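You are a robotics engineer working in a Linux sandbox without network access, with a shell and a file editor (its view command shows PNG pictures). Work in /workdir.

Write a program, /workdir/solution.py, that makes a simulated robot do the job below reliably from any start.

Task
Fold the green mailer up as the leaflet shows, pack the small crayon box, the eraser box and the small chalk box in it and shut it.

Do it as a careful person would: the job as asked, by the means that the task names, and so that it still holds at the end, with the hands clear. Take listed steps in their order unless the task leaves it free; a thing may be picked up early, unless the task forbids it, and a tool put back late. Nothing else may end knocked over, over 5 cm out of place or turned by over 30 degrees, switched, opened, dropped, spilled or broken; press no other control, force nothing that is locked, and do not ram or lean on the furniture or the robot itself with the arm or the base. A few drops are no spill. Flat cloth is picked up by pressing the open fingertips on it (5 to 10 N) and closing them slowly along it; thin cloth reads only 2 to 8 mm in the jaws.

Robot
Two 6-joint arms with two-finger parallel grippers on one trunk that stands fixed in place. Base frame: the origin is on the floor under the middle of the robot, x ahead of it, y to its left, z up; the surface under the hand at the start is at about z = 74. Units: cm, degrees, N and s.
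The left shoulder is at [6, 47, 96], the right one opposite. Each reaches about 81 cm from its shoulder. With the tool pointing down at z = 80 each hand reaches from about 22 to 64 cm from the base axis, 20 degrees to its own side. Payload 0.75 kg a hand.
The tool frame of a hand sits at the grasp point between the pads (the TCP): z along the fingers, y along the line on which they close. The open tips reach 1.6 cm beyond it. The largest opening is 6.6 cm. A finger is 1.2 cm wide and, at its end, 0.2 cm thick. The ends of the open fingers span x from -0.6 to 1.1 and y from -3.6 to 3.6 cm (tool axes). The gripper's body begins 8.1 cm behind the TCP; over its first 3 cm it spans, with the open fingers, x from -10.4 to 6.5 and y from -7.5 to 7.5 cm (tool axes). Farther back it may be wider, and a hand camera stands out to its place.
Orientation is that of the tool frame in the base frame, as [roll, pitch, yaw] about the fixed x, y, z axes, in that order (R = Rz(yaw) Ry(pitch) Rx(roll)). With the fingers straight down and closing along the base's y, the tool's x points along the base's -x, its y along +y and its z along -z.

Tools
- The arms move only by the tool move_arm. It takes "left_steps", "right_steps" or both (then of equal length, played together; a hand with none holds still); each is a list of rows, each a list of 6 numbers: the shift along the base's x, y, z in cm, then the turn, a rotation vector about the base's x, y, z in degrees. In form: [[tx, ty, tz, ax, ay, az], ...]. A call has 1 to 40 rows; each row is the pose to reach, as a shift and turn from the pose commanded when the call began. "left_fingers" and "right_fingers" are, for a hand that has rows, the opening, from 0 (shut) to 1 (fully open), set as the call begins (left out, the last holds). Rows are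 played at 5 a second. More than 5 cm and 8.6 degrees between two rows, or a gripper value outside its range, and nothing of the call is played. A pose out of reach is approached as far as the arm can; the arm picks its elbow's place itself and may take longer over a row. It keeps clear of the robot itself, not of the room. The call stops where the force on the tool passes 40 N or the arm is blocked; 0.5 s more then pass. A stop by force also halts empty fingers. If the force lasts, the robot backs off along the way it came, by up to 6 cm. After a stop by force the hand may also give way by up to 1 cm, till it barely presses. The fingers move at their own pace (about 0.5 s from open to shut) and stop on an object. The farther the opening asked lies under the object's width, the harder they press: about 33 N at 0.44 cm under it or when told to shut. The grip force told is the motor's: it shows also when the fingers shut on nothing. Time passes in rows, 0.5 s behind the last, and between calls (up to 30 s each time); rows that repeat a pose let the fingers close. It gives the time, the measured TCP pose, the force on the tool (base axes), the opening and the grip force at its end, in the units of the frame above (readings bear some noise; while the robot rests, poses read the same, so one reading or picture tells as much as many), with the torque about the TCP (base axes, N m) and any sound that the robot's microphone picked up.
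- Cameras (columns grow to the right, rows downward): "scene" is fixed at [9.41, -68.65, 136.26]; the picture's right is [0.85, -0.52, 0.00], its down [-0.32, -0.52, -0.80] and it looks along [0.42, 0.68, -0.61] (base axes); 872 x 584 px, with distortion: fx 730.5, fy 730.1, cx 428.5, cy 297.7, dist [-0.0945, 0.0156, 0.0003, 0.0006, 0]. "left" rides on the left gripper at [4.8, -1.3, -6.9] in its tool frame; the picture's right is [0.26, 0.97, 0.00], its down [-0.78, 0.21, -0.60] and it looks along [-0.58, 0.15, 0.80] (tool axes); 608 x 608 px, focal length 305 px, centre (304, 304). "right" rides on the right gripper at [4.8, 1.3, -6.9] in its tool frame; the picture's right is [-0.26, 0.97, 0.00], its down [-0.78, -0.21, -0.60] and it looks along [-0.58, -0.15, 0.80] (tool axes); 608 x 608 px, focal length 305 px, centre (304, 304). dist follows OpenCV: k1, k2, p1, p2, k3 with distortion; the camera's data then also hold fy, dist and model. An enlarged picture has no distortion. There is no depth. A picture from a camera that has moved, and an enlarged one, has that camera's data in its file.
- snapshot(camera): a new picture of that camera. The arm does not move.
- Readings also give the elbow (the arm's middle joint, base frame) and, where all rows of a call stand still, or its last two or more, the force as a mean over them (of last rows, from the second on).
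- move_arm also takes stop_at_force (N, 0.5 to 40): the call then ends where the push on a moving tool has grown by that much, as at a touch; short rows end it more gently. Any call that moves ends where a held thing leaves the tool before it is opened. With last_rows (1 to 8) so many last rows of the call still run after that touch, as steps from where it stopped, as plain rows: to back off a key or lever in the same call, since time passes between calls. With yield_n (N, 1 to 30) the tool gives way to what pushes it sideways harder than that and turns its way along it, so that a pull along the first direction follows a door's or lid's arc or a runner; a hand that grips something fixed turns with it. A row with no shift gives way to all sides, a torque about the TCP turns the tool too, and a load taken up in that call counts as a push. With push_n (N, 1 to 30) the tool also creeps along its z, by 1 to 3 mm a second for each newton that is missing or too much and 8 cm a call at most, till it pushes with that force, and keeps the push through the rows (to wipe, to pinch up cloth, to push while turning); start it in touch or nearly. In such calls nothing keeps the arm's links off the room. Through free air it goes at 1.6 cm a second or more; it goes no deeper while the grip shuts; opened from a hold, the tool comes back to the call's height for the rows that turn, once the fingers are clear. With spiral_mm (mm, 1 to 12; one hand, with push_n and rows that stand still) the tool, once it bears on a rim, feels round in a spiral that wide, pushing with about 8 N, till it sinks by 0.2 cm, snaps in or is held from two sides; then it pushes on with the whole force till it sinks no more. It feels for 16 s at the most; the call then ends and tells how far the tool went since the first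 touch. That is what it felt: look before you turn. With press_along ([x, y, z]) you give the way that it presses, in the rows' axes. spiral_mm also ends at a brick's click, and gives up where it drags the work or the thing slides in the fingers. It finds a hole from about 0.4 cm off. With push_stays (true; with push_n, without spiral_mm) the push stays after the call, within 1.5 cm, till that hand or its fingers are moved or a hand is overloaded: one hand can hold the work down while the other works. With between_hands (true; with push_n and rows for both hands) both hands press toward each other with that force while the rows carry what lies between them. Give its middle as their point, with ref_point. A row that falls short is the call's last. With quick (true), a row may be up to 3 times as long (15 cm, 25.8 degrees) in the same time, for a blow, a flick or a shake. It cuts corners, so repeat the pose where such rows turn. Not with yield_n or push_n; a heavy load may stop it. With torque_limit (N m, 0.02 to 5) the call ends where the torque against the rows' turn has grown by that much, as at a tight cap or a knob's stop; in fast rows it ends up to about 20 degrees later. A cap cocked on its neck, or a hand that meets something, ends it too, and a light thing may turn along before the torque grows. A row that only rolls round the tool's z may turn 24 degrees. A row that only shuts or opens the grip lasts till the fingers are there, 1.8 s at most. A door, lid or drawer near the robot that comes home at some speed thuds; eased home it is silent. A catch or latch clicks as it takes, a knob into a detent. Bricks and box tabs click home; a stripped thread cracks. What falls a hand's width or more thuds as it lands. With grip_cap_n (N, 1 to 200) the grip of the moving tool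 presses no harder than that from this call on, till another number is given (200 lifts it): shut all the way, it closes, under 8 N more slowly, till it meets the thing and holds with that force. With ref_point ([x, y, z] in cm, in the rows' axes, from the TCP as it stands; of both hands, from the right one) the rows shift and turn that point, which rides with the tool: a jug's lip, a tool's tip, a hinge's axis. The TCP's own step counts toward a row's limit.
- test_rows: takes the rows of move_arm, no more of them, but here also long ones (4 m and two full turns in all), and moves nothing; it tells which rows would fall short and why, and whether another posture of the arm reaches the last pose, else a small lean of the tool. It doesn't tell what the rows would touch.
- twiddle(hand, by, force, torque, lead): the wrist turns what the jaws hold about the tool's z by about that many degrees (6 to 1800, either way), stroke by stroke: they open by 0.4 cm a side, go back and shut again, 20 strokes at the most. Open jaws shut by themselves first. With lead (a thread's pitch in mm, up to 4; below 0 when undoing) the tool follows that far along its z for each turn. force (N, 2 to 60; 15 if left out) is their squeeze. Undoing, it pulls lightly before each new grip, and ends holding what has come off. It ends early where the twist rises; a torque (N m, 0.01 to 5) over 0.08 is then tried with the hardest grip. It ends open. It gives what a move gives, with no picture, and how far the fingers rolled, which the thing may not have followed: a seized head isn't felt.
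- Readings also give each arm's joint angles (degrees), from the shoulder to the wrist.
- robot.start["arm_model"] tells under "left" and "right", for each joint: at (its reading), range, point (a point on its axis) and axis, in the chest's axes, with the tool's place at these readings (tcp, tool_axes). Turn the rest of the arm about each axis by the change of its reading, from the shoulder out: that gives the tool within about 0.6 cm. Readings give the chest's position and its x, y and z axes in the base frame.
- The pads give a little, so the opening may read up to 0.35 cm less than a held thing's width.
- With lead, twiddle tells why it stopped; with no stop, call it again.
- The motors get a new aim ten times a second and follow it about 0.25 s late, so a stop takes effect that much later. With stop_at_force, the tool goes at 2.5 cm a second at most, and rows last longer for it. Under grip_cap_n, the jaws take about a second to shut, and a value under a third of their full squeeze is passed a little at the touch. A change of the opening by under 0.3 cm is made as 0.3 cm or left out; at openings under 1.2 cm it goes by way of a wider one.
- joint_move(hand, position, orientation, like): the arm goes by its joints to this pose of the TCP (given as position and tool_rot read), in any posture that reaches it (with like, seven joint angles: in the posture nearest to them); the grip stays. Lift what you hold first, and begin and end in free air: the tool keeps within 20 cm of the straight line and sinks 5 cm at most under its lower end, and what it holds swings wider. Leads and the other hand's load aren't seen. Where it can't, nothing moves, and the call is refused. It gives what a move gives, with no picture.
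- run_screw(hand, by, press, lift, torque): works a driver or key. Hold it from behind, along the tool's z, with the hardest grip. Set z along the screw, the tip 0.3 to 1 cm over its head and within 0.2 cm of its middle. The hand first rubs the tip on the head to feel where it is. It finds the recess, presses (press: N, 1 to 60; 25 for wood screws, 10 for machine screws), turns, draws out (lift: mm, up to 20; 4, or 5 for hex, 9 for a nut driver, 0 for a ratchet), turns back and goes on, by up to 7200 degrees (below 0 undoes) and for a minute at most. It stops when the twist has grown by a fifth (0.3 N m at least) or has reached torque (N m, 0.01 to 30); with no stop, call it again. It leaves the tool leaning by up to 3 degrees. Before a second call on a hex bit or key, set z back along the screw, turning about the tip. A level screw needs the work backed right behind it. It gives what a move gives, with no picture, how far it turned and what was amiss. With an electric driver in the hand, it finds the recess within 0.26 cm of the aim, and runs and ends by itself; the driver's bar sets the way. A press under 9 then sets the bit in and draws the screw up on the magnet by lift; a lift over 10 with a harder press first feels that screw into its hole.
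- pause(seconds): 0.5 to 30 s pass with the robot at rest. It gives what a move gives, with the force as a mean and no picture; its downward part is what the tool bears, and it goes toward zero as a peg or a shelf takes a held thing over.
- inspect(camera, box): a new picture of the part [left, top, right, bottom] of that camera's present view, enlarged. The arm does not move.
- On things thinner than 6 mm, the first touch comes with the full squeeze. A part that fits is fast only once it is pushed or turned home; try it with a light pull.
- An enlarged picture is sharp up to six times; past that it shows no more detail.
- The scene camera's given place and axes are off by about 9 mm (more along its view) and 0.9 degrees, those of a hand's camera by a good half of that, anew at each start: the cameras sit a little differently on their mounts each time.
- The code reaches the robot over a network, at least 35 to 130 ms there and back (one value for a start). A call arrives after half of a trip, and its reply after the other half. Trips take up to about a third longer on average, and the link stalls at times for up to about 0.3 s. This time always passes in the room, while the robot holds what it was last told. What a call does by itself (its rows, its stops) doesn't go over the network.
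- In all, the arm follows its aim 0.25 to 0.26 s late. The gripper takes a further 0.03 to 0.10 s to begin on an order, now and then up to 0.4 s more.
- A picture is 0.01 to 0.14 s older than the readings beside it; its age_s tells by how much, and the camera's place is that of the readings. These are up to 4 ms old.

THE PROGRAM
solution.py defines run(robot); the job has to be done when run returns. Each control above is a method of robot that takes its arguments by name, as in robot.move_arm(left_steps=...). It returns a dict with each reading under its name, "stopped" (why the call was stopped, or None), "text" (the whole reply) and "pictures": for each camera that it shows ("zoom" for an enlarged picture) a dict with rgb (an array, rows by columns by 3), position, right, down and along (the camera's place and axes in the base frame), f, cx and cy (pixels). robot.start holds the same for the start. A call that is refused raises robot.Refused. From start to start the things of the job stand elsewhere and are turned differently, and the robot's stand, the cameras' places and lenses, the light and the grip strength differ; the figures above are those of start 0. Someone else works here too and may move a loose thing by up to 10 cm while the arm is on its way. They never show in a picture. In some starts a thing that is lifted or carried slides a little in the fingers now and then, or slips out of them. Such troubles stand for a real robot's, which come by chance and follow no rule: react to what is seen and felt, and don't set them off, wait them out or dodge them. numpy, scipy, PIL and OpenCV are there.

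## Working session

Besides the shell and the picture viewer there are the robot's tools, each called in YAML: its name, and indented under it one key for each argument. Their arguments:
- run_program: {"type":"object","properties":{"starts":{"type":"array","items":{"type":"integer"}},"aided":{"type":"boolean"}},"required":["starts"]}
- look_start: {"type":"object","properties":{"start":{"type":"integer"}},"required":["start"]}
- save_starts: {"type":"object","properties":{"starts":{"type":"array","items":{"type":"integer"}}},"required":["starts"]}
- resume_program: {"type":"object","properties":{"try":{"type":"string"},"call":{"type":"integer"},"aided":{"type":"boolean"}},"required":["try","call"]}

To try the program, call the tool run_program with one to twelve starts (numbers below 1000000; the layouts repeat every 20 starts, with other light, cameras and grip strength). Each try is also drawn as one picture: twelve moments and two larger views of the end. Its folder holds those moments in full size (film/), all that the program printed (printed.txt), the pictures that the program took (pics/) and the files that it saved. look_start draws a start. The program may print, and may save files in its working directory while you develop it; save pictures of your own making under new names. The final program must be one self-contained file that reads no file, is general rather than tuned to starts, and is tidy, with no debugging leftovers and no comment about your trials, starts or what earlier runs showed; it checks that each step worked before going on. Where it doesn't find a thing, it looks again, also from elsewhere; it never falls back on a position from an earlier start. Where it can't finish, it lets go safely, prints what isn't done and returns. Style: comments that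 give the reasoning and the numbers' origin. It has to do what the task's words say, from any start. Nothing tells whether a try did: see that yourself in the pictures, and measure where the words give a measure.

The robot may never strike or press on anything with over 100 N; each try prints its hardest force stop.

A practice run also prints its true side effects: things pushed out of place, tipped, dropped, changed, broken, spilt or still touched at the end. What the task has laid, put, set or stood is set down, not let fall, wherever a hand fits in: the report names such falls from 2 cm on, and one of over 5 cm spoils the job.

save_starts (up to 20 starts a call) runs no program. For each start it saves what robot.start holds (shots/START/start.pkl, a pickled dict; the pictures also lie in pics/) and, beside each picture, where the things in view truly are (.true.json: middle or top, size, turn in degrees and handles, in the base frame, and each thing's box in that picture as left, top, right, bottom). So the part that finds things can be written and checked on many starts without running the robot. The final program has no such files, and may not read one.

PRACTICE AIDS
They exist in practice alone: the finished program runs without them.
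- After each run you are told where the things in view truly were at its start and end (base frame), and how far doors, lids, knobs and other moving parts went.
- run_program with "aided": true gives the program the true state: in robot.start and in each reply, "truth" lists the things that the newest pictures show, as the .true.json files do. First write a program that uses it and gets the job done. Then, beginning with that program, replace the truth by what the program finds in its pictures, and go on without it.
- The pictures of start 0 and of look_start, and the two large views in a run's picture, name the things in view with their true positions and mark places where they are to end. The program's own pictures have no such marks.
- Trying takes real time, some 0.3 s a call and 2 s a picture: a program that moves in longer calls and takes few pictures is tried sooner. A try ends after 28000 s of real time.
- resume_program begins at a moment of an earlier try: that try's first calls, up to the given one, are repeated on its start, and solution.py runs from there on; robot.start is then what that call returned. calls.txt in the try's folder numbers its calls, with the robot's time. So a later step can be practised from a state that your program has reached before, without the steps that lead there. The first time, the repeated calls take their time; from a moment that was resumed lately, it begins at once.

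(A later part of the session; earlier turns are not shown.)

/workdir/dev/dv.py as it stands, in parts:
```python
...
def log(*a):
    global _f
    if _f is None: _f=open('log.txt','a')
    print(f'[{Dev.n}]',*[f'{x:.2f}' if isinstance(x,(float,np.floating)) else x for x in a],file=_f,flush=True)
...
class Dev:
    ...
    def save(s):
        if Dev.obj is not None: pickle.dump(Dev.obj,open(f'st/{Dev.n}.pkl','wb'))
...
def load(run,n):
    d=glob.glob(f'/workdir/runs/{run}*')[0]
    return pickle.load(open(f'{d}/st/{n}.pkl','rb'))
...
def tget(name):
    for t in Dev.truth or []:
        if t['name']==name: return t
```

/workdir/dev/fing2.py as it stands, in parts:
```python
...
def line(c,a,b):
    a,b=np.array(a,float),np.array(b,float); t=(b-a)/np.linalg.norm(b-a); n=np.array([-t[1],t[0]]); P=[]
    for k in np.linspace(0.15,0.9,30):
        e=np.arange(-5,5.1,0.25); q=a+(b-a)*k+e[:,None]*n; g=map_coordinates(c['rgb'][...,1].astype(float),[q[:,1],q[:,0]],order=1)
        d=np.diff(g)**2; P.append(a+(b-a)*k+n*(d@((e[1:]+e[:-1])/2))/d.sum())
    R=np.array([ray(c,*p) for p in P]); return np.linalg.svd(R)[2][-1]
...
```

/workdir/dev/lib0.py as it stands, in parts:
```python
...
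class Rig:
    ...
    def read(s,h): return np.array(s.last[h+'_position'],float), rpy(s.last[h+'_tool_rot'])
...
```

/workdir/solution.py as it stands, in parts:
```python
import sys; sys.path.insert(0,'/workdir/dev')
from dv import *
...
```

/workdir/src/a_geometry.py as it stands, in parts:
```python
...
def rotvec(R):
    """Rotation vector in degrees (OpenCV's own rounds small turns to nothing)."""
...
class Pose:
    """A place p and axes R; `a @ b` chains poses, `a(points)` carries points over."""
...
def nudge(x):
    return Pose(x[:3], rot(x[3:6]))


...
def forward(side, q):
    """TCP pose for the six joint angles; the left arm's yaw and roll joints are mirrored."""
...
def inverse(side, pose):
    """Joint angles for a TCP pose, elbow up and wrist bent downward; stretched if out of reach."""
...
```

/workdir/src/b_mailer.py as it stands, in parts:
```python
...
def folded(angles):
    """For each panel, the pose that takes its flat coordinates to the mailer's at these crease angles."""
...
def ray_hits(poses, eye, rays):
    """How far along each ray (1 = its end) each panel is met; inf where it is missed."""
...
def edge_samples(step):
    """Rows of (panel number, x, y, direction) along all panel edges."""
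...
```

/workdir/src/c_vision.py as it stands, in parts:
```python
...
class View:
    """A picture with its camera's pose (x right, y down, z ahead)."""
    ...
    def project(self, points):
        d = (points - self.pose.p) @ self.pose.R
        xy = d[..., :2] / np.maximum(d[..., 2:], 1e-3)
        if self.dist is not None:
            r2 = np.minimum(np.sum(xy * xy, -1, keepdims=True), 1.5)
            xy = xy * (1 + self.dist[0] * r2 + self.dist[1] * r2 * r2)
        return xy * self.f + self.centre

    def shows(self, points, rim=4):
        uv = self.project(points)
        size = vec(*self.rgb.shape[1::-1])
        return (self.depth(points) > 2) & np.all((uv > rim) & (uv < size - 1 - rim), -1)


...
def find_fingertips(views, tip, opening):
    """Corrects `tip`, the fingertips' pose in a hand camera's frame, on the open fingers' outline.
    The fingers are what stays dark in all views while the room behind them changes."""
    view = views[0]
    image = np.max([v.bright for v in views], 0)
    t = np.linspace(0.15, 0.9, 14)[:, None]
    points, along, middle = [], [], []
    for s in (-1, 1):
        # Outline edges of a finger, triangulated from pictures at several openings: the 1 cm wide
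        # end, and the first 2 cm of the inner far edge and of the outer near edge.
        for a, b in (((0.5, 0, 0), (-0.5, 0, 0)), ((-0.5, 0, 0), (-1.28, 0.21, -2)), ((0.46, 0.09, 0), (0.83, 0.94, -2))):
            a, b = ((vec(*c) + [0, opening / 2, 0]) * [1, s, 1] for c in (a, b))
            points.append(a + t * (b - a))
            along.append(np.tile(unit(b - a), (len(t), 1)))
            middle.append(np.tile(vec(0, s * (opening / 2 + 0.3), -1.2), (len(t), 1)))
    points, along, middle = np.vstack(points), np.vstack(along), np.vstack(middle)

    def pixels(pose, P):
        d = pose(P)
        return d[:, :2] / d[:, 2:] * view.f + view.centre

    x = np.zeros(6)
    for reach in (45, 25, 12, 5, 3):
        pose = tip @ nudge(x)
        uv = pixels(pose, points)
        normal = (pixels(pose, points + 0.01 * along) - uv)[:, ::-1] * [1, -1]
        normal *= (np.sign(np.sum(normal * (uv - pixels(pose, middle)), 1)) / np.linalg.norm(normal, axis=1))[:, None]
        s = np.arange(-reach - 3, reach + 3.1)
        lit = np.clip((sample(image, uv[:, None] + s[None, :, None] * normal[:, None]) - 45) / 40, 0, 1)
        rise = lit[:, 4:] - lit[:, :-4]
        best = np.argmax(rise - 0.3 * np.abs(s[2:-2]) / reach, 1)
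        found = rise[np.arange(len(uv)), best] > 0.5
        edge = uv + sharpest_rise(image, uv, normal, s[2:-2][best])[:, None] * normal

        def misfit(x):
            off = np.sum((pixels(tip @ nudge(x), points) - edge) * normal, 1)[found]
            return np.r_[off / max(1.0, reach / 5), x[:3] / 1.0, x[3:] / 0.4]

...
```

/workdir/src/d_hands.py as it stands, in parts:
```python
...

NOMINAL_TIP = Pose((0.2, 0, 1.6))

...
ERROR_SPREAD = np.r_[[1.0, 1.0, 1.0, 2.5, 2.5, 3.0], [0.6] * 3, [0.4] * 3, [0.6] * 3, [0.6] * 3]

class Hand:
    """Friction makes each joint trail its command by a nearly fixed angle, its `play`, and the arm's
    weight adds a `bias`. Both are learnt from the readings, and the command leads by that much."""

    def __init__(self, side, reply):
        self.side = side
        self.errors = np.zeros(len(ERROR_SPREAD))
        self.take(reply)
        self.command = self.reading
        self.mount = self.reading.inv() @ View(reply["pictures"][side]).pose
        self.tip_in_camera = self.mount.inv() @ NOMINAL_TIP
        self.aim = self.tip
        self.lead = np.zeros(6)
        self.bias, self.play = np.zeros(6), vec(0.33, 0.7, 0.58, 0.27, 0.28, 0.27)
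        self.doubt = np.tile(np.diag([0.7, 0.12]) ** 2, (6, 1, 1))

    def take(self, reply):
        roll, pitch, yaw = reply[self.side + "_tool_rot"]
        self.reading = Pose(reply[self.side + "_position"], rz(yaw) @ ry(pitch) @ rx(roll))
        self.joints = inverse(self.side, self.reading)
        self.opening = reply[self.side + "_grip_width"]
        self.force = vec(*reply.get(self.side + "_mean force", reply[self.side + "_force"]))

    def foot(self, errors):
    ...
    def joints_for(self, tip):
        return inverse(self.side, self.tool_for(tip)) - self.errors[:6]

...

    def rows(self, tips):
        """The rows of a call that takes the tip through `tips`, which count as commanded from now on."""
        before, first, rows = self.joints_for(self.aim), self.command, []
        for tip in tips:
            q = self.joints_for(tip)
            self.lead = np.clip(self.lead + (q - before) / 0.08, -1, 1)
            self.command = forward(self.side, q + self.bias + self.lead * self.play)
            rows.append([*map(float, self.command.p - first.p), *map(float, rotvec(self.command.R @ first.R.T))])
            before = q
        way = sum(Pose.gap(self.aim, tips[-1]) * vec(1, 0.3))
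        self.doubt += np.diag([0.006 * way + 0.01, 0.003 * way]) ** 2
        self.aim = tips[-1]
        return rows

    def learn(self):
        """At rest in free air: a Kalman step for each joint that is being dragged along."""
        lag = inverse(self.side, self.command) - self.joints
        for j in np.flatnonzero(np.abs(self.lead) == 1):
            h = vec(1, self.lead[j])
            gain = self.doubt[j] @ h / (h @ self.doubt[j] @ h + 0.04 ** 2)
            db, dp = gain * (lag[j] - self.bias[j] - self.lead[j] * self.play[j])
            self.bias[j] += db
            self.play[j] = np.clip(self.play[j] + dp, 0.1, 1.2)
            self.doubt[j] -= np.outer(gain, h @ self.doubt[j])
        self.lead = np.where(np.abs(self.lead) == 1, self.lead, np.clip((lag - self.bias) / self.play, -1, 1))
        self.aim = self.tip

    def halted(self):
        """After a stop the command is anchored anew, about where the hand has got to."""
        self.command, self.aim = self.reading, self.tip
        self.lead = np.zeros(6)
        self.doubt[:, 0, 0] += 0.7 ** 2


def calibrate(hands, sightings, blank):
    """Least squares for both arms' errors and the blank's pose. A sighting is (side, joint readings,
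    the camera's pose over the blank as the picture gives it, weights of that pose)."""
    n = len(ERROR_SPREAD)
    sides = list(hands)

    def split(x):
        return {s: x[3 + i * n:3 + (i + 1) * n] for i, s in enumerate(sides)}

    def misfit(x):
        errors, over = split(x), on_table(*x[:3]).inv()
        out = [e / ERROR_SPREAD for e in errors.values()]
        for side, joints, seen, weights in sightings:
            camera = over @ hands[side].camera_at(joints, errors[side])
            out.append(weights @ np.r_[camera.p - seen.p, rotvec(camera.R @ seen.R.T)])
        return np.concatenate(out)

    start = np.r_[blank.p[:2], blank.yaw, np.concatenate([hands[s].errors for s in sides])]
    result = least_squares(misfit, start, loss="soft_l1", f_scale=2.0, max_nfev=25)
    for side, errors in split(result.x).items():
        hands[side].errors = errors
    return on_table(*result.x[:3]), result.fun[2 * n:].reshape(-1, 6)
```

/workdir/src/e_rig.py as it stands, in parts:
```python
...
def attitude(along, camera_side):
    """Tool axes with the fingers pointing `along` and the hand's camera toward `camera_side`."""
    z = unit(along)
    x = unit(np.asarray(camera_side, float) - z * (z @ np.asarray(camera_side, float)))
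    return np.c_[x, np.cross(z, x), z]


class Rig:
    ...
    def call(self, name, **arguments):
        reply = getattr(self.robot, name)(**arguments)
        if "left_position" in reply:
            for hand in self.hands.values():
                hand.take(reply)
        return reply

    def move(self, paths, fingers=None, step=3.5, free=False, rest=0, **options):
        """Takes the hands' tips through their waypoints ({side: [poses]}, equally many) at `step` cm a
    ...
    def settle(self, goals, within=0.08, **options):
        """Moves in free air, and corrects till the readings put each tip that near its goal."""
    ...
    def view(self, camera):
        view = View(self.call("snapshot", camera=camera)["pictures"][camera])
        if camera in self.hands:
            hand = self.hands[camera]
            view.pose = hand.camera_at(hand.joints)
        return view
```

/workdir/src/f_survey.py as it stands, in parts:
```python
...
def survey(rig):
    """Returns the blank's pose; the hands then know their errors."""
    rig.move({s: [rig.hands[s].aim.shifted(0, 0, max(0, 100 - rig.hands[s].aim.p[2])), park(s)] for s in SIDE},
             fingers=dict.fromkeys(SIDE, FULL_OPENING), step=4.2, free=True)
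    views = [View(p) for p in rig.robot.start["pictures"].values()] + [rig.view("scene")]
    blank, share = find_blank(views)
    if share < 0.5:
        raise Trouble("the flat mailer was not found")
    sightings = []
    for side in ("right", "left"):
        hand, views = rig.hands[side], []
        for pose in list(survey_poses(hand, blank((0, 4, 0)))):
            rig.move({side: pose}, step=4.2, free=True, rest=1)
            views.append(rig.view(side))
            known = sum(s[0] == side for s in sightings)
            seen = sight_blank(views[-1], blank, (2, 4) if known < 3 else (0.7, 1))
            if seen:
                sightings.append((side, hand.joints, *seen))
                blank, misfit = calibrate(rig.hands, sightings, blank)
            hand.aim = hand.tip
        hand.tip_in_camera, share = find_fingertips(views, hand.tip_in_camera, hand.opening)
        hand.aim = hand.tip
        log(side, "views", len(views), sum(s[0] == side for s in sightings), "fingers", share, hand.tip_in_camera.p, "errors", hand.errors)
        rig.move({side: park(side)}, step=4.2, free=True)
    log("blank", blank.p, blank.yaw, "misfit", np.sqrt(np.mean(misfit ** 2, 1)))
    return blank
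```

run_program:
  starts: [2]
  aided: true

```text
start 2: the program ran to its end; ended at 96 s after 64 calls; force stops 1, the hardest at 40 N; side effects: none; picture: runs/009_start2/film.png
truly, at the start (base frame, cm): green mailer middle [34.3, -12.4, 74.1], turned -92.0 degrees; small crayon box middle [48.3, 23.2, 75.2], turned -99.0 degrees; green mailer inside top [34.7, -12.4, 74.3], turned -92.0 degrees; eraser box middle [39.9, 25.0, 75.2], turned -99.0 degrees; small chalk box middle [32.1, 26.8, 75.2], turned -99.0 degrees; green mailer left front ear middle [26.8, -0.9, 74.1], turned to -0.0 degrees (shut 90.0, open 0.0); green mailer front wall middle [26.3, -12.2, 74.1], turned to 0.0 degrees (shut 90.0, open 0.0); green mailer left outer wall middle [34.7, -0.1, 74.1], turned to -0.0 degrees (shut 90.0, open 0.0); green mailer left wall top middle [34.8, 3.1, 74.1], turned to -0.0 degrees (shut 90.0, open 0.0); green mailer left inner wall middle [34.9, 6.2, 74.1], turned to -0.0 degrees (shut 90.0, open 0.0); green mailer left back ear middle [42.6, -1.4, 74.1], turned to 0.0 degrees (shut 90.0, open 0.0); green mailer back wall middle [42.4, -12.6, 74.1], turned to -0.0 degrees (shut 90.0, open 0.0); green mailer right front ear middle [26.1, -23.4, 74.1], turned to -0.0 degrees (shut 90.0, open 0.0); green mailer right outer wall middle [34.0, -24.6, 74.1], turned to -0.0 degrees (shut 90.0, open 0.0); supply tray middle [39.9, 25.0, 74.5], turned -102.0 degrees; green mailer right wall top middle [33.9, -27.9, 74.1], turned to -0.0 degrees (shut 90.0, open 0.0)
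truly, at the end (base frame, cm): green mailer middle [35.7, -11.1, 74.1], turned -92.0 degrees; small crayon box middle [48.3, 23.2, 75.2], turned -99.0 degrees; green mailer inside top [36.1, -11.1, 74.3], turned -92.0 degrees; eraser box middle [39.9, 25.0, 75.2], turned -99.0 degrees; small chalk box middle [32.1, 26.8, 75.2], turned -99.0 degrees; green mailer right inner wall middle [35.1, -29.7, 74.2], turned to -0.0 degrees (shut 90.0, open 0.0); green mailer right wall top middle [35.2, -26.6, 74.2], turned to -0.0 degrees (shut 90.0, open 0.0); green mailer right front ear middle [27.4, -22.1, 74.2], turned to 0.0 degrees (shut 90.0, open 0.0); green mailer right outer wall middle [35.3, -23.3, 74.2], turned to 0.1 degrees (shut 90.0, open 0.0); supply tray middle [39.9, 25.0, 74.5], turned -102.0 degrees; green mailer right back ear middle [43.2, -22.6, 74.2], turned to 0.1 degrees (shut 90.0, open 0.0); green mailer front wall middle [27.7, -10.8, 74.2], turned to 0.3 degrees (shut 90.0, open 0.0); day cup middle [46.0, -52.4, 75.5], turned -90.0 degrees; green mailer right lid wing middle [51.3, -21.9, 74.2], turned to 0.0 degrees (shut 90.0, open 0.0); green mailer back wall middle [43.7, -11.3, 74.1], turned to -0.0 degrees (shut 90.0, open 0.0); green mailer left inner wall middle [36.3, 7.5, 74.2], turned to -0.0 degrees (shut 90.0, open 0.0)
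truly, parts that move: green mailer left front ear turns from 90 (shut) to 0 (open) degrees: -0 at the start, -0 to 0.1 on the way, 0.1 at the end; green mailer front wall turns from 90 (shut) to 0 (open) degrees: 0 at the start, 0 to 0.3 on the way, 0.3 at the end; green mailer left outer wall turns from 90 (shut) to 0 (open) degrees: -0 at the start, -0 to -0 on the way, 0 at the end; green mailer left wall top turns from 90 (shut) to 0 (open) degrees: -0 at the start, -0 to -0 on the way, -0 at the end; green mailer left inner wall turns from 90 (shut) to 0 (open) degrees: -0 at the start, -0 to -0 on the way, -0 at the end; green mailer left back ear turns from 90 (shut) to 0 (open) degrees: 0 at the start, 0 to 0 on the way, 0 at the end; green mailer back wall turns from 90 (shut) to 0 (open) degrees: -0 at the start, -0 to -0 on the way, -0 at the end; green mailer right front ear turns from 90 (shut) to 0 (open) degrees: -0 at the start, -0 to -0 on the way, 0 at the end
```

```bash
cd /workdir/runs/009_start2; cat log.txt; tail -5 calls.txt | cut -c1-200
```

```text
[18] right views 8 8 fingers 0.35 [-0.28 -0.98  7.23] errors [ 0.    0.52 -0.39 -1.89 -0.86 -0.16 -0.    0.   -0.16 -0.01 -0.48  0.   -0.17  0.03  1.29 -0.1   0.18  0.15]
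[35] left views 8 8 fingers 0.86 [ 0.04 -1.82  9.66] errors [-0.15 -0.42  0.66  0.77 -1.28 -4.49  0.15  0.05 -0.15 -0.08 -0.24  0.02  0.3   0.22  0.28  0.03 -0.01  0.14]
[36] blank [ 34.69 -12.47  74.14] -91.69 misfit [0.66 0.41 0.81 0.87 0.28 0.91 0.99 0.83 0.86 0.4  0.79 0.77 0.49 0.74 0.48 0.61]
[36] truth {'name': 'green mailer', 'centre': [34.3, -12.4, 74.1], 'size': [18.6, 10.3, 0.3], 'yaw': -92.0, 'tilt': 0, 'foot_top_z': [74.0, 74.3]}
[40] right above [ 0.29 -0.03  6.  ] [ 0.14  0.51 -0.23 -0.59  0.13  0.45] [0.3  0.43 1.2  0.46 0.45 0.51]
[41] right 1.00 [-0.81 -0.73  1.03] [-2.03 -4.28 10.18]
[42] right 0.60 [0.13 0.39 0.97] [-4.74 -6.38 14.41]
[43] right 0.40 [0.13 0.37 0.96] [ 2.12  4.49 16.47]
[44] right 0.20 [0.13 0.37 0.95] [ 0.    0.55 20.39]
[45] right 0 [0.13 0.37 0.95] [-2.96 -4.84 25.02]
[46] right -0.20 [0.14 0.38 0.95] [-5.13 -5.99 26.3 ]
[47] right -0.40 [0.16 0.4  0.95] [ -8.97 -11.04  30.65]
[48] right -0.60 [0.25 0.52 0.95] [ -9.73 -11.68  32.5 ]
[49] STOPPED stopped in row 3 (right hand): the force on the tool passed its limit at 40 N (the readings are from after the stop); the commanded pose is now the measured one
[49] right -0.80 [0.5  1.14 1.15] [ -9.12 -11.96  33.66]
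[54] left above [0.06 0.28 5.64] [-0.82 -0.33 -0.    1.53  0.03 -2.07] [0.38 0.36 0.33 0.1  0.22 0.25]
[55] left 1.00 [0.   0.03 1.18] [-1.16  1.39  1.75]
[56] left 0.60 [-0.03  0.3   0.37] [-3.03  4.02  1.49]
[57] left 0.40 [0.03 0.15 0.29] [-2.5   4.61  1.74]
[58] left 0.20 [0.04 0.12 0.11] [-2.49  3.61  2.16]
[59] left 0 [ 0.06  0.1  -0.04] [-2.47  3.78  1.68]
[60] left -0.20 [ 0.07  0.07 -0.09] [-2.69  4.45  2.82]
[61] left -0.40 [ 0.12 -0.03 -0.08] [-2.24  3.76  3.35]
[62] left -0.60 [ 0.16 -0.14 -0.09] [-3.03  5.2   5.76]
[63] left -0.80 [ 0.18 -0.21 -0.1 ] [-3.08  5.26  6.76]
60 88.6 s move_arm
61 89.8 s move_arm
62 91.1 s move_arm
63 92.3 s move_arm
64 96.1 s move_arm
```

View /workdir/runs/009_start2/film.png

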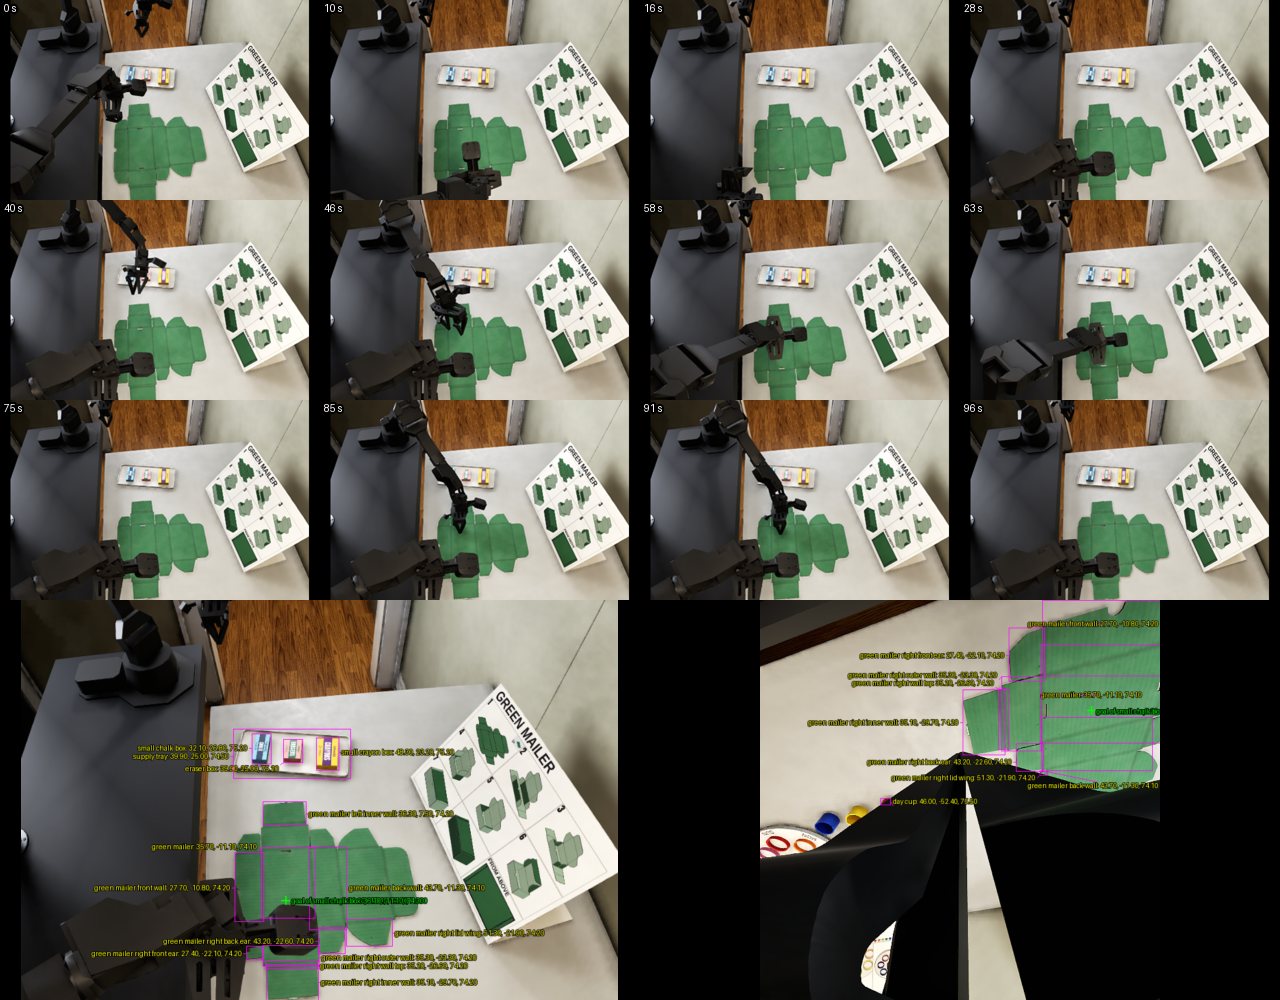

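```bash
cd /workdir; cat > dev/vw.py <<'EOF'
import sys; sys.path.insert(0,'/workdir/dev')
from dv import *
from f_survey import *
import json
def loadview(path):
    path=path[:-4] if path.endswith('.png') else path
    j=json.load(open(path+'.json')); j['rgb']=cv2.imread(path+'.png')[...,::-1].copy(); return View(j)
def overlay(view,pose,angles,k=1,col=(0,0,255),img=None):
    if img is None: img=cv2.resize(view.rgb[...,::-1].copy(),None,fx=k,fy=k,interpolation=cv2.INTER_CUBIC)
    poses={n:pose@p for n,p in folded(angles).items()}
    S=edge_samples(0.2); P=np.zeros((len(S),3))
    for i,n in enumerate(NAMES):
        m=S[:,0]==i; P[m]=poses[n](np.c_[S[m,1:3],np.zeros(m.sum())])
    vis=(ray_hits(poses,view.pose.p,P-view.pose.p).min(1)>0.99)&view.shows(P)
    for u,v in view.project(P[vis]): cv2.circle(img,(int(round((u+.5)*k-.5)),int(round((v+.5)*k-.5))),1 if k>1 else 0,col,-1)
    return img
EOF
cat > /tmp/t.py <<'EOF'
from vw import *
rig=load('009',36); ims=[]
for side in SIDE:
    vs=[loadview(f) for f in sorted(glob.glob(f'/workdir/runs/009_start2/pics/*_{side}.png'))[1:]]
    im=np.max([v.rgb for v in vs],0)[...,::-1].copy(); h=rig.hands[side]
    nom=h.mount.inv()@NOMINAL_TIP; nom2=(h.mount@nudge(h.errors[12:])).inv()@NOMINAL_TIP
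    print(side,nom.p,nom2.p,h.tip_in_camera.p,h.mount.p)
    for pose,col in ((nom,(255,0,0)),(nom2,(0,255,255)),(h.tip_in_camera,(0,0,255))):
        for s in (-1,1):
            for a,b in (((0.5, 0, 0), (-0.5, 0, 0)), ((-0.5, 0, 0), (-1.28, 0.21, -2)), ((0.46, 0.09, 0), (0.83, 0.94, -2))):
                P=pose([(vec(*c)+[0,3.3,0])*[1,s,1] for c in (a,b)]); uv=P[:,:2]/P[:,2:]*vs[0].f+vs[0].centre
                cv2.line(im,tuple(uv[0].round().astype(int)),tuple(uv[1].round().astype(int)),col,1)
    ims.append(im)
cv2.imwrite('/workdir/pics/m.png',np.hstack(ims))
EOF
cd /tmp; PYTHONPATH=/workdir/dev python3 /tmp/t.py
```

```text
Traceback (most recent call last):
  File "/tmp/t.py", line 1, in <module>
    from vw import *
  File "/workdir/dev/vw.py", line 3, in <module>
    from f_survey import *
  File "/workdir/src/f_survey.py", line 1, in <module>
    from e_rig import *
  File "/workdir/src/e_rig.py", line 1, in <module>
    from d_hands import *
  File "/workdir/src/d_hands.py", line 1, in <module>
    from c_vision import *
  File "/workdir/src/c_vision.py", line 1, in <module>
    from b_mailer import *
  File "/workdir/src/b_mailer.py", line 1, in <module>
    from a_geometry import *
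  File "/workdir/src/a_geometry.py", line 1, in <module>
    import cv2
ModuleNotFoundError: No module named 'cv2'
```

View /workdir/pics/m.png

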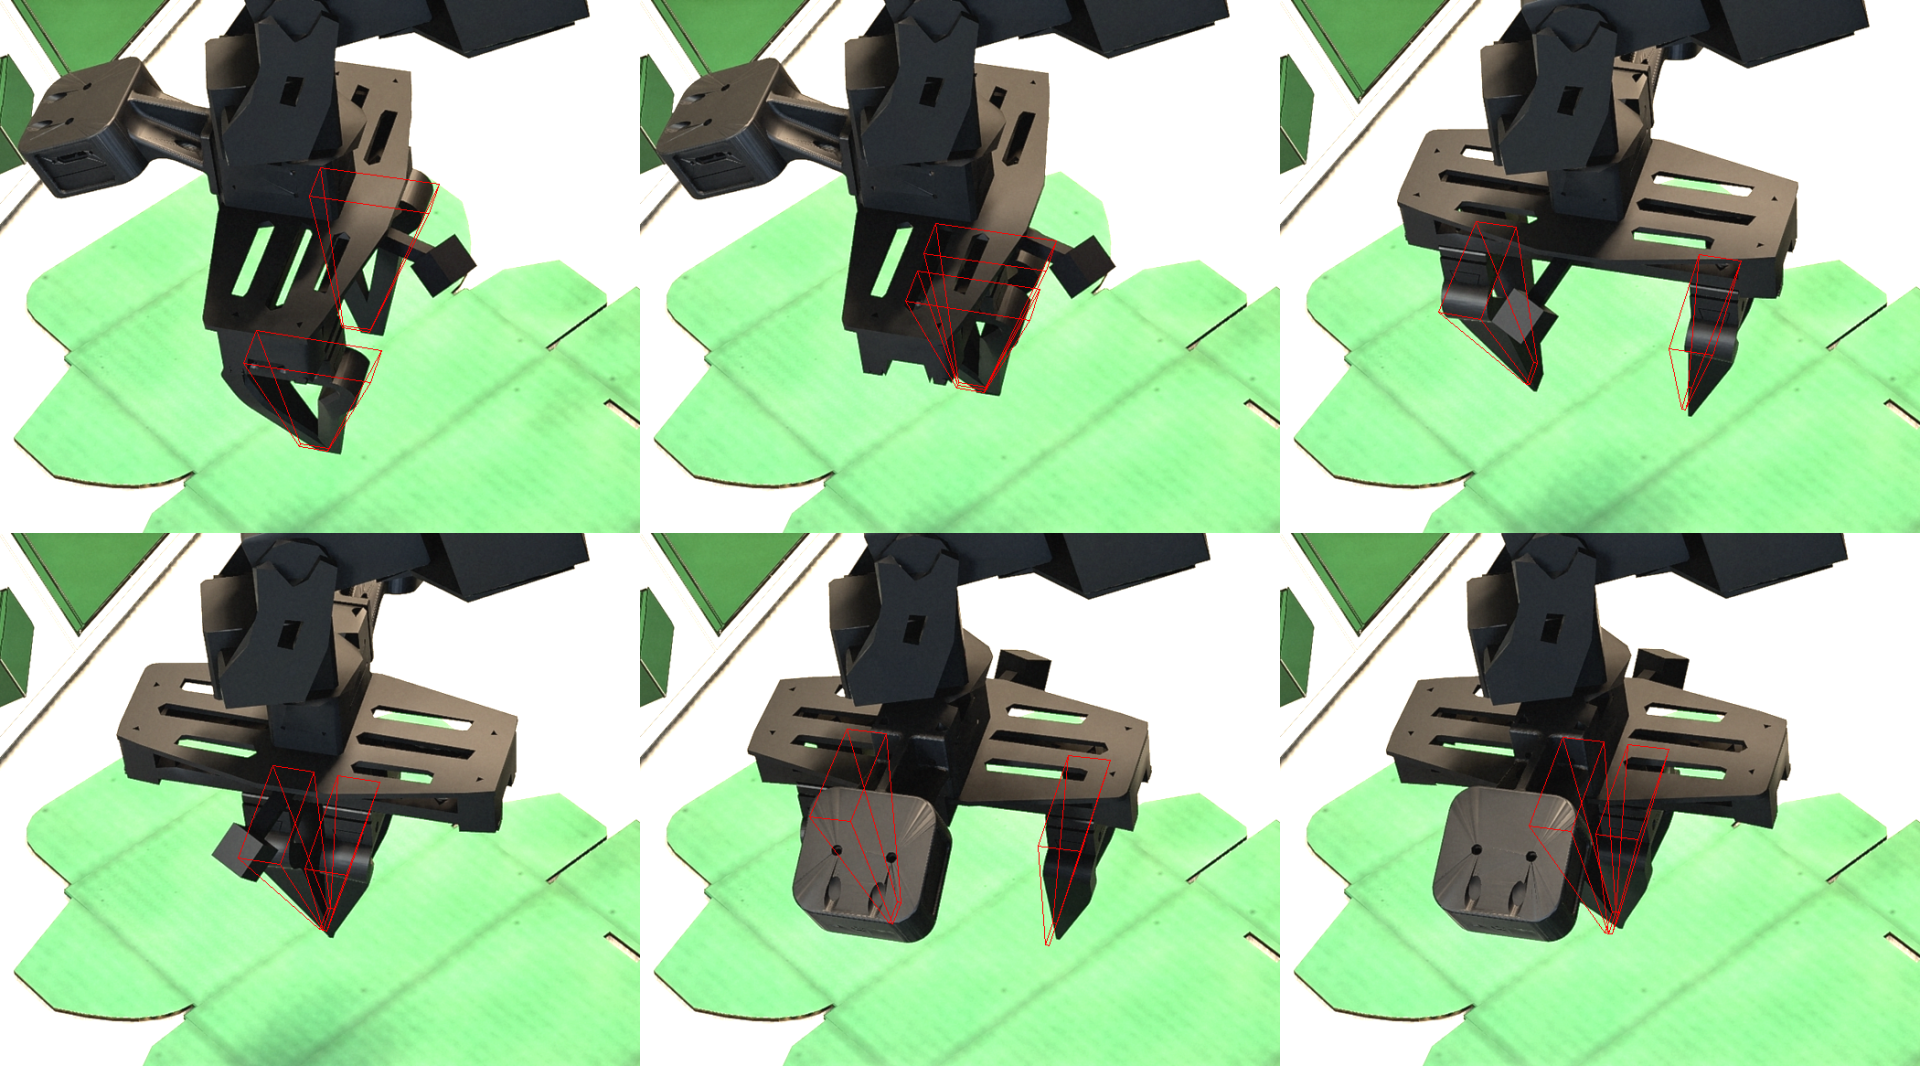

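```bash
cat > /workdir/dev/py <<'EOF'
#!/bin/bash
cd /tmp; PYTHONPATH=$PYTHONPATH:/workdir/dev python3 "$@"
EOF
chmod +x /workdir/dev/py; /workdir/dev/py /tmp/t.py
```

```text
left [ 0.23 -1.35  9.8 ] [-0.08 -1.56  9.52] [ 0.04 -1.82  9.66] [ 4.76 -1.43 -7.06]
right [ 0.   -1.28  9.68] [ 0.15 -1.33  8.39] [-0.28 -0.98  7.23] [ 4.8   1.21 -6.92]
```

View /workdir/pics/m.png

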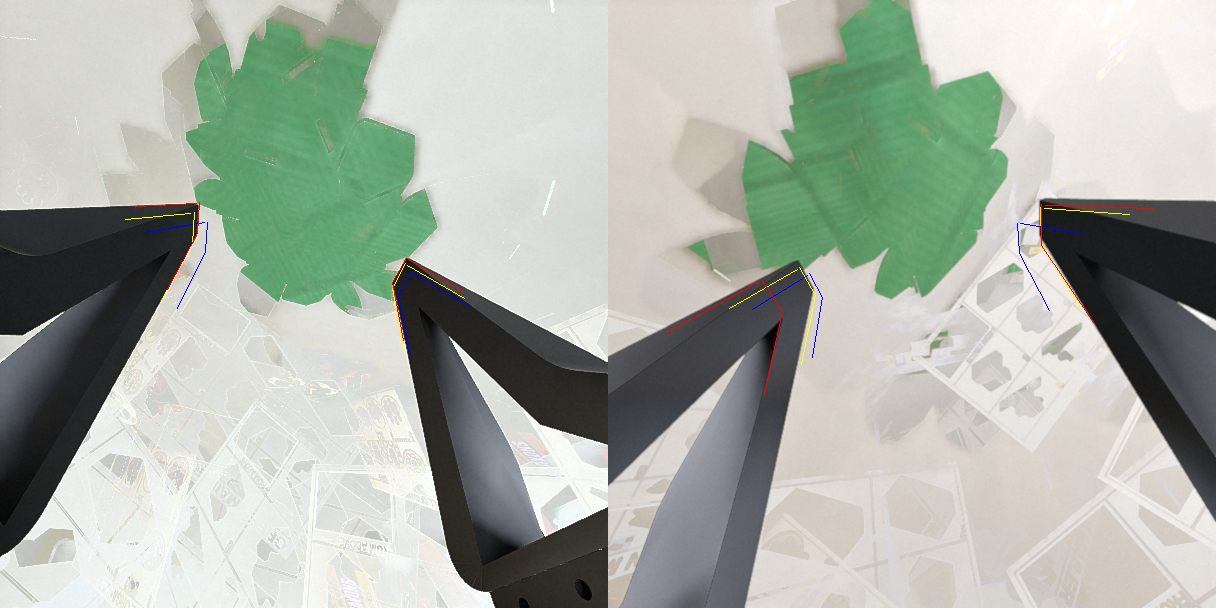

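```bash
cd /workdir; grep -n -i -E "short|clear|reach" runs/009_start2/texts.txt | head; sed -n 1,22p runs/009_start2/texts.txt | cut -c1-200
python3 - <<'EOF'
import re
s=open('/workdir/src/d_hands.py').read()
a=s.index('class Hand:'); b=s.index('    def take(self')
s=s[:a]+'''class Hand:
    """Friction makes each joint trail its command by a nearly fixed angle, its `play`, so the command
    leads by that much. The play is learnt from the readings, and so is the commanded pose itself, which
    the robot doesn't tell."""

    def __init__(self, side, reply):
        self.side = side
        self.errors = np.zeros(len(ERROR_SPREAD))
        self.take(reply)
        self.mount = self.reading.inv() @ View(reply["pictures"][side]).pose
        self.tip_in_camera = self.mount.inv() @ NOMINAL_TIP
        self.play = vec(0.33, 0.7, 0.58, 0.27, 0.28, 0.27)
        self.doubt = np.diag([0] * 6 + [0.05, 0.15, 0.1, 0.04, 0.04, 0.04]) ** 2
        self.halted()

'''+s[b:]
a=s.index('    def rows(self'); b=s.index('def calibrate(')
s=s[:a]+'''    def rows(self, tips):
        """The rows of a call that takes the tip through `tips`, which count as commanded from now on."""
        before, first, rows = self.joints_for(self.aim), self.command, []
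        for tip in tips:
            q = self.joints_for(tip)
            self.lead = np.clip(self.lead + (q - before) / 0.08, -1, 1)
            self.command = forward(self.side, q + self.lead * self.play)
            rows.append([*map(float, self.command.p - first.p), *map(float, rotvec(self.command.R @ first.R.T))])
            before = q
        # The arm's sag and friction change with its posture.
        way = vec(1, 0.3) @ self.aim.gap(tips[-1]) + 2
        self.doubt += np.diag(way * vec(3, 3, 8, 6, 6, 6, 1, 4, 2, 1, 1, 1) / 1000) ** 2
        self.aim = tips[-1]
        return rows

    def learn(self):
        """At rest in free air: a Kalman step with the joints that are being dragged along."""
        def corrected(x):
            return Pose(self.command.p + x[:3], self.command.R @ rot(x[3:6]))

        q = inverse(self.side, self.command)
        dragged = np.abs(self.lead) == 1
        J = np.array([inverse(self.side, corrected(0.01 * e)) - q for e in np.eye(6)]).T / 0.01
        H = np.c_[J, -np.diag(self.lead)][dragged]
        gain = self.doubt @ H.T @ np.linalg.inv(H @ self.doubt @ H.T + 0.04 ** 2 * np.eye(len(H)))
        x = gain @ (self.joints - q + self.lead * self.play)[dragged]
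        self.doubt -= gain @ H @ self.doubt
        self.command, self.play = corrected(x), np.clip(self.play + x[6:], 0.1, 1.2)
        self.lead = np.where(dragged, self.lead, np.clip((inverse(self.side, self.command) - self.joints) / self.play, -1, 1))
        self.aim = self.tip

    def halted(self):
        """After a stop the command is anchored anew, about where the hand has got to."""
        self.command, self.aim, self.lead = self.reading, self.tip, np.zeros(6)
        self.doubt += np.diag([0.7] * 3 + [1.0] * 3 + [0] * 6) ** 2


'''+s[b:]
open('/workdir/src/d_hands.py','w').write(s)
s=open('/workdir/src/c_vision.py').read()
s=s.replace("for reach in (45, 25, 12, 5, 3):","for reach in (18, 12, 8, 5, 3):")
s=s.replace("normal[:, None]) - 45) / 40, 0, 1)\n        rise","normal[:, None]) / table - 0.4) / 0.3, 0, 1)\n        rise")
s=s.replace("    t = np.linspace(0.15, 0.9, 14)","    table = np.median(image[:200])\n    t = np.linspace(0.15, 0.9, 14)")
open('/workdir/src/c_vision.py','w').write(s)
s=open('/workdir/src/f_survey.py').read()
s=s.replace("find_fingertips(views, hand.tip_in_camera, hand.opening)","find_fingertips(views, (hand.mount @ nudge(hand.errors[12:])).inv() @ NOMINAL_TIP, hand.opening)")
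s=s.replace('share, hand.tip_in_camera.p, "errors"','share, (hand.mount @ nudge(hand.errors[12:]) @ hand.tip_in_camera).p, "errors"')
open('/workdir/src/f_survey.py','w').write(s)
EOF
cat > /tmp/t.py <<'EOF'
from vw import *
rig=load('009',36); ims=[]
for side in SIDE:
    vs=[loadview(f) for f in sorted(glob.glob(f'/workdir/runs/009_start2/pics/*_{side}.png'))[1:]]
    h=rig.hands[side]; M=h.mount@nudge(h.errors[12:])
    t,sh=find_fingertips(vs,M.inv()@NOMINAL_TIP,6.6); print(side,sh,(M@t).p,rotvec((M@t).R),t.p)
EOF
dev/py /tmp/t.py
```

```text
--- 1 move_arm {'left_fingers': 1.0, 'right_fingers': 1.0}
clock: 2.5
left_position: [26.95, 33.12, 104.04]
left_tool_rot: [-179.7, 0.5, 179.9]
left_force: [2.2, -0.2, 1.1]
left_wrist_torque: [-0.01, -0.02, -0.01]
left_grip_width: 6.61
left_gripper_force: 0.0
left_joint angles: [33.6, -20.6, 0.0, 114.7, -0.1, 85.3, 33.5]
left_elbow: [1.81, 49.79, 126.2]
right_position: [26.93, -32.71, 104.18]
right_tool_rot: [179.6, 0.1, 179.9]
right_force: [2.5, 1.8, 1.3]
right_wrist_torque: [0.06, -0.09, 0.0]
right_grip_width: 6.61
right_gripper_force: 0.0
right_joint angles: [34.1, -20.0, 0.0, 114.0, 0.3, 85.8, 34.2]
right_elbow: [2.09, -49.62, 126.2]
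left joints allow a turn about the tool's z of: [200.0, -140.0]
right joints allow a turn about the tool's z of: [140.0, -200.0]
chest position: [0.0, -0.0, 96.01]
chest axes: [[1.0, 0.0, 0.0], [0.0, 1.0, 0.0], [0.0, 0.0, 1.0]]
left 1.0 [0.37 0.05 1.89] [ 0.08 -0.53  0.58] [ 0.02 -1.86  9.67]
right 1.0 [0.41 0.   1.75] [-0.12 -0.57  0.02] [ 0.09 -1.58  8.38]
```

```bash
cd /workdir; sed -i 's/NOMINAL_TIP = Pose((0.2, 0, 1.6))/NOMINAL_TIP = Pose((0.35, 0, 1.7))/' src/d_hands.py
cat > dev/ex.py <<'EOF'
from dv import *
from f_survey import *
def begin(robot,run=None,n=0):
    robot=Dev(robot,n)
    if run is None:
        rig=Rig(robot); Dev.obj=rig; rig.box=survey(rig); robot.save()
    else:
        rig=load(run,n); rig.robot=robot; Dev.obj=rig
    return rig
def truebox():
    t=tget('green mailer'); return (t['centre'],t['yaw'],t['tilt']) if t else None
def rep(rig,tag,sides=('left','right')):
    s=' | '.join(f"{k[0]} {rig.box.inv()(rig.hands[k].tip.p)} e{rig.box.R.T@(rig.hands[k].tip.p-rig.hands[k].aim.p)} F{(rig.box.R.T@rig.hands[k].force).round(0)}" for k in sides)
    a=' '.join(f"{t['name'].replace('green mailer ','').replace('left ','L').replace('right ','R').replace(' wall','').replace(' ','_')}={t['now']:.0f}" for t in Dev.truth or [] if 'now' in t and abs(t['now'])>0.7)
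    log(tag,s,truebox(),a)
def zoom(rig,half=110,at=(0,0,3)):
    v=View(rig.scene); u,w=v.project(rig.box(at)); u=np.clip(u,half*1.5,872-half*1.5); w=np.clip(w,half,584-half)
    rig.call('inspect',camera='scene',box=[int(u-half*1.5),int(w-half),int(u+half*1.5),int(w+half)])
EOF
cat > solution.py <<'EOF'
import sys; sys.path.insert(0,'/workdir/dev')
from ex import *
def run(robot):
    rig=begin(robot); rig.scene={k:v for k,v in robot.start['pictures']['scene'].items()}; rig.scene['rgb']=np.zeros((584,872,3),np.uint8)[:8,:8]
    B=rig.box; log(B.p,B.yaw,truebox())
    # hold
    R=attitude((sin(35),0,-cos(35)),(0,-1,0))
    rig.settle({'left':B@Pose((-6,1.5,5),R)},fingers={'left':0})
    rig.move({'left':B@Pose((-6,1.5,0.8),R)},step=1.5,free=True); rep(rig,'near')
    rig.move({'left':B@Pose((-6,1.5,-0.8),R)},step=0.6,rest=2); rep(rig,'hold')
    R=attitude((0,sin(15),-cos(15)),(-1,0,0)); w=4.0
    def at(r,a,dz=0):
        return B@Pose(vec(5.5,-5.15-r*cos(a),r*sin(a)+dz),R)@Pose((0,np.sign(R[1,1])*w/2,0))
    L=5.69
    rig.settle({'right':[at(L+0.8,0,12),at(L+0.8,0,2)]},fingers={'right':w}); rep(rig,'above')
    for z in (0.6,0.2,-0.1,-0.35):
        rig.move({'right':at(L+0.8,0,z)},step=0.7,free=z>0.5); rep(rig,f'z{z}')
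    zoom(rig); rig.view('right')
    rig.move({'right':at(L-0.3,0,-0.25)},step=0.4); rep(rig,'in')
    for a in (5,12,25):
        rig.move({'right':at(L-0.35,a,-0.2)},step=0.4); rep(rig,f'a{a}')
    zoom(rig); rig.view('right')
    rig.move({'right':at(L-1.2,30)},step=0.4); rep(rig,'under')
    prev=30
    for a in (45,70,90,110,130):
        rig.move({'right':[at(L-1.2,b) for b in np.linspace(prev,a,5)[1:]]},step=0.7); rep(rig,f'a{a}')
        prev=max(a-45,15)
        rig.move({'right':[at(L-1.2,b) for b in np.linspace(a,prev,5)[1:]]},step=1); rep(rig,f'back{prev}')
    zoom(rig); rig.call('pause',seconds=10); rep(rig,'10s'); rig.robot.save()
EOF
```

```text
(no output)
```

run_program:
  starts: [2]
  aided: true

```text
start 2: the program crashed; ended at 71 s after 48 calls; force stops 0; side effects: kit mailer is still touched; picture: runs/010_start2/film.png
truly, at the start (base frame, cm): green mailer middle [34.3, -12.4, 74.1], turned -92.0 degrees; small crayon box middle [48.3, 23.2, 75.2], turned -99.0 degrees; green mailer inside top [34.7, -12.4, 74.3], turned -92.0 degrees; eraser box middle [39.9, 25.0, 75.2], turned -99.0 degrees; small chalk box middle [32.1, 26.8, 75.2], turned -99.0 degrees; green mailer left front ear middle [26.8, -0.9, 74.1], turned to -0.0 degrees (shut 90.0, open 0.0); green mailer front wall middle [26.3, -12.2, 74.1], turned to 0.0 degrees (shut 90.0, open 0.0); green mailer left outer wall middle [34.7, -0.1, 74.1], turned to -0.0 degrees (shut 90.0, open 0.0); green mailer left wall top middle [34.8, 3.1, 74.1], turned to -0.0 degrees (shut 90.0, open 0.0); green mailer left inner wall middle [34.9, 6.2, 74.1], turned to -0.0 degrees (shut 90.0, open 0.0); green mailer left back ear middle [42.6, -1.4, 74.1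], turned to 0.0 degrees (shut 90.0, open 0.0); green mailer back wall middle [42.4, -12.6, 74.1], turned to -0.0 degrees (shut 90.0, open 0.0); green mailer right front ear middle [26.1, -23.4, 74.1], turned to -0.0 degrees (shut 90.0, open 0.0); green mailer right outer wall middle [34.0, -24.6, 74.1], turned to -0.0 degrees (shut 90.0, open 0.0); supply tray middle [39.9, 25.0, 74.5], turned -102.0 degrees; green mailer right wall top middle [33.9, -27.9, 74.1], turned to -0.0 degrees (shut 90.0, open 0.0)
truly, at the end (base frame, cm): green mailer middle [34.8, -13.2, 74.1], turned -92.0 degrees; small crayon box middle [48.3, 23.2, 75.2], turned -99.0 degrees; green mailer inside top [35.2, -13.2, 74.3], turned -92.0 degrees; eraser box middle [39.9, 25.0, 75.2], turned -99.0 degrees; small chalk box middle [32.1, 26.8, 75.2], turned -99.0 degrees; green mailer left outer wall middle [35.1, -0.9, 74.1], turned to 0.0 degrees (shut 90.0, open 0.0); green mailer front wall middle [26.8, -13.0, 74.2], turned to 0.1 degrees (shut 90.0, open 0.0); green mailer left back ear middle [43.0, -2.2, 74.2], turned to 0.0 degrees (shut 90.0, open 0.0); green mailer right front ear middle [26.6, -24.2, 74.2], turned to 0.0 degrees (shut 90.0, open 0.0); green mailer left wall top middle [35.2, 2.3, 74.2], turned to -0.0 degrees (shut 90.0, open 0.0); green mailer back wall middle [42.9, -13.4, 74.1], turned to 0.0 degrees (shut 90.0, open 0.0); green mailer left front ear middle [27.2, -1.7, 74.2], turned to 0.0 degrees (shut 90.0, open 0.0); green mailer left inner wall middle [35.3, 5.4, 74.2], turned to -0.0 degrees (shut 90.0, open 0.0); green mailer right outer wall middle [34.5, -25.4, 74.2], turned to 0.0 degrees (shut 90.0, open 0.0); green mailer left lid wing middle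 [51.0, -3.3, 74.2], turned to 0.0 degrees (shut 90.0, open 0.0); green mailer right wall top middle [34.4, -28.7, 74.2], turned to -0.0 degrees (shut 90.0, open 0.0)
truly, parts that move: green mailer left front ear turns from 90 (shut) to 0 (open) degrees: -0 at the start, -0 to -0 on the way, 0 at the end; green mailer front wall turns from 90 (shut) to 0 (open) degrees: 0 at the start, 0 to 0.1 on the way, 0.1 at the end; green mailer left outer wall turns from 90 (shut) to 0 (open) degrees: -0 at the start, -0 to -0 on the way, 0 at the end; green mailer left wall top turns from 90 (shut) to 0 (open) degrees: -0 at the start, -0 to -0 on the way, -0 at the end; green mailer left inner wall turns from 90 (shut) to 0 (open) degrees: -0 at the start, -0 to -0 on the way, -0 at the end; green mailer left back ear turns from 90 (shut) to 0 (open) degrees: 0 at the start, 0 to 0 on the way, 0 at the end; green mailer back wall turns from 90 (shut) to 0 (open) degrees: -0 at the start, -0 to -0 on the way, 0 at the end; green mailer right front ear turns from 90 (shut) to 0 (open) degrees: -0 at the start, -0 to -0 on the way, 0 at the end
Traceback (most recent call last):
  File "solution.py", line 17, in run
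    rig.move({'right':at(L+0.8,0,z)},step=0.7,free=z>0.5); rep(rig,f'z{z}')
    ~~~~~~~~^^^^^^^^^^^^^^^^^^^^^^^^^^^^^^^^^^^^^^^^^^^^^
  File "/workdir/src/e_rig.py", line 45, in move
    if self.call("move_arm", **rows, **grips, **options)["stopped"]:
       ~~~~~~~~~^^^^^^^^^^^^^^^^^^^^^^^^^^^^^^^^^^^^^^^^
  File "/workdir/src/e_rig.py", line 25, in call
    reply = getattr(self.robot, name)(**arguments)
  File "/workdir/dev/dv.py", line 25, in g
    r=f(**kw); Dev.n+=1
Refused: row 1 steps farther than a row can; nothing moved
```

```bash
cd /workdir/runs/010_start2; cat log.txt; ls pics | grep png | tail -8
```

```text
[18] right views 8 8 fingers 1.00 [ 0.41 -0.    1.77] errors [ 0.    0.41 -0.31 -1.96 -0.89 -0.07  0.   -0.   -0.17 -0.03 -0.47  0.   -0.19  0.03  1.29 -0.06  0.23  0.18]
[35] left views 8 8 fingers 1.00 [0.35 0.06 1.89] errors [-0.15 -0.31  0.53  0.79 -1.29 -4.62  0.14  0.03 -0.07 -0.06 -0.18  0.02  0.3   0.24  0.28  0.02 -0.01  0.15]
[36] blank [ 34.7  -12.51  74.14] -91.76 misfit [0.61 0.37 0.62 0.55 0.33 0.67 0.95 0.49 0.67 0.25 0.77 0.81 0.41 0.67 0.39 0.69]
[36] [ 34.7  -12.51  74.14] -91.76 ([34.3, -12.4, 74.1], -92.0, 0)
[41] near l [-6.44  1.13  0.34] e[0. 0. 0.] F[-4. -2.  3.] | r [20.66 -7.68 27.75] e[ 0.11 -0.45 -0.03] F[-0.  0. -1.] ([34.3, -12.4, 74.1], -92.0, 0) 
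[42] hold l [-5.65  1.63  0.03] e[0.35 0.13 0.83] F[-5. -4.  9.] | r [20.66 -7.68 27.75] e[ 0.11 -0.45 -0.03] F[-1.  0. -0.] ([34.8, -13.1, 74.1], -92.0, 0) 
[46] above l [-5.6   1.65  0.03] e[0.4  0.15 0.83] F[-5. -3.  9.] | r [ 5.64 -9.84  2.56] e[0. 0. 0.] F[-1.  1.  1.] ([34.8, -13.2, 74.1], -92.0, 0) 
[47] z0.6 l [-5.57  1.65  0.03] e[0.43 0.15 0.83] F[-5. -3.  9.] | r [ 5.64 -9.82  2.55] e[0. 0. 0.] F[-0. -1.  2.] ([34.8, -13.2, 74.1], -92.0, 0) 
025_left.png
028_left.png
030_left.png
033_left.png
035_left.png
038_left.png
040_left.png
043_left.png
```

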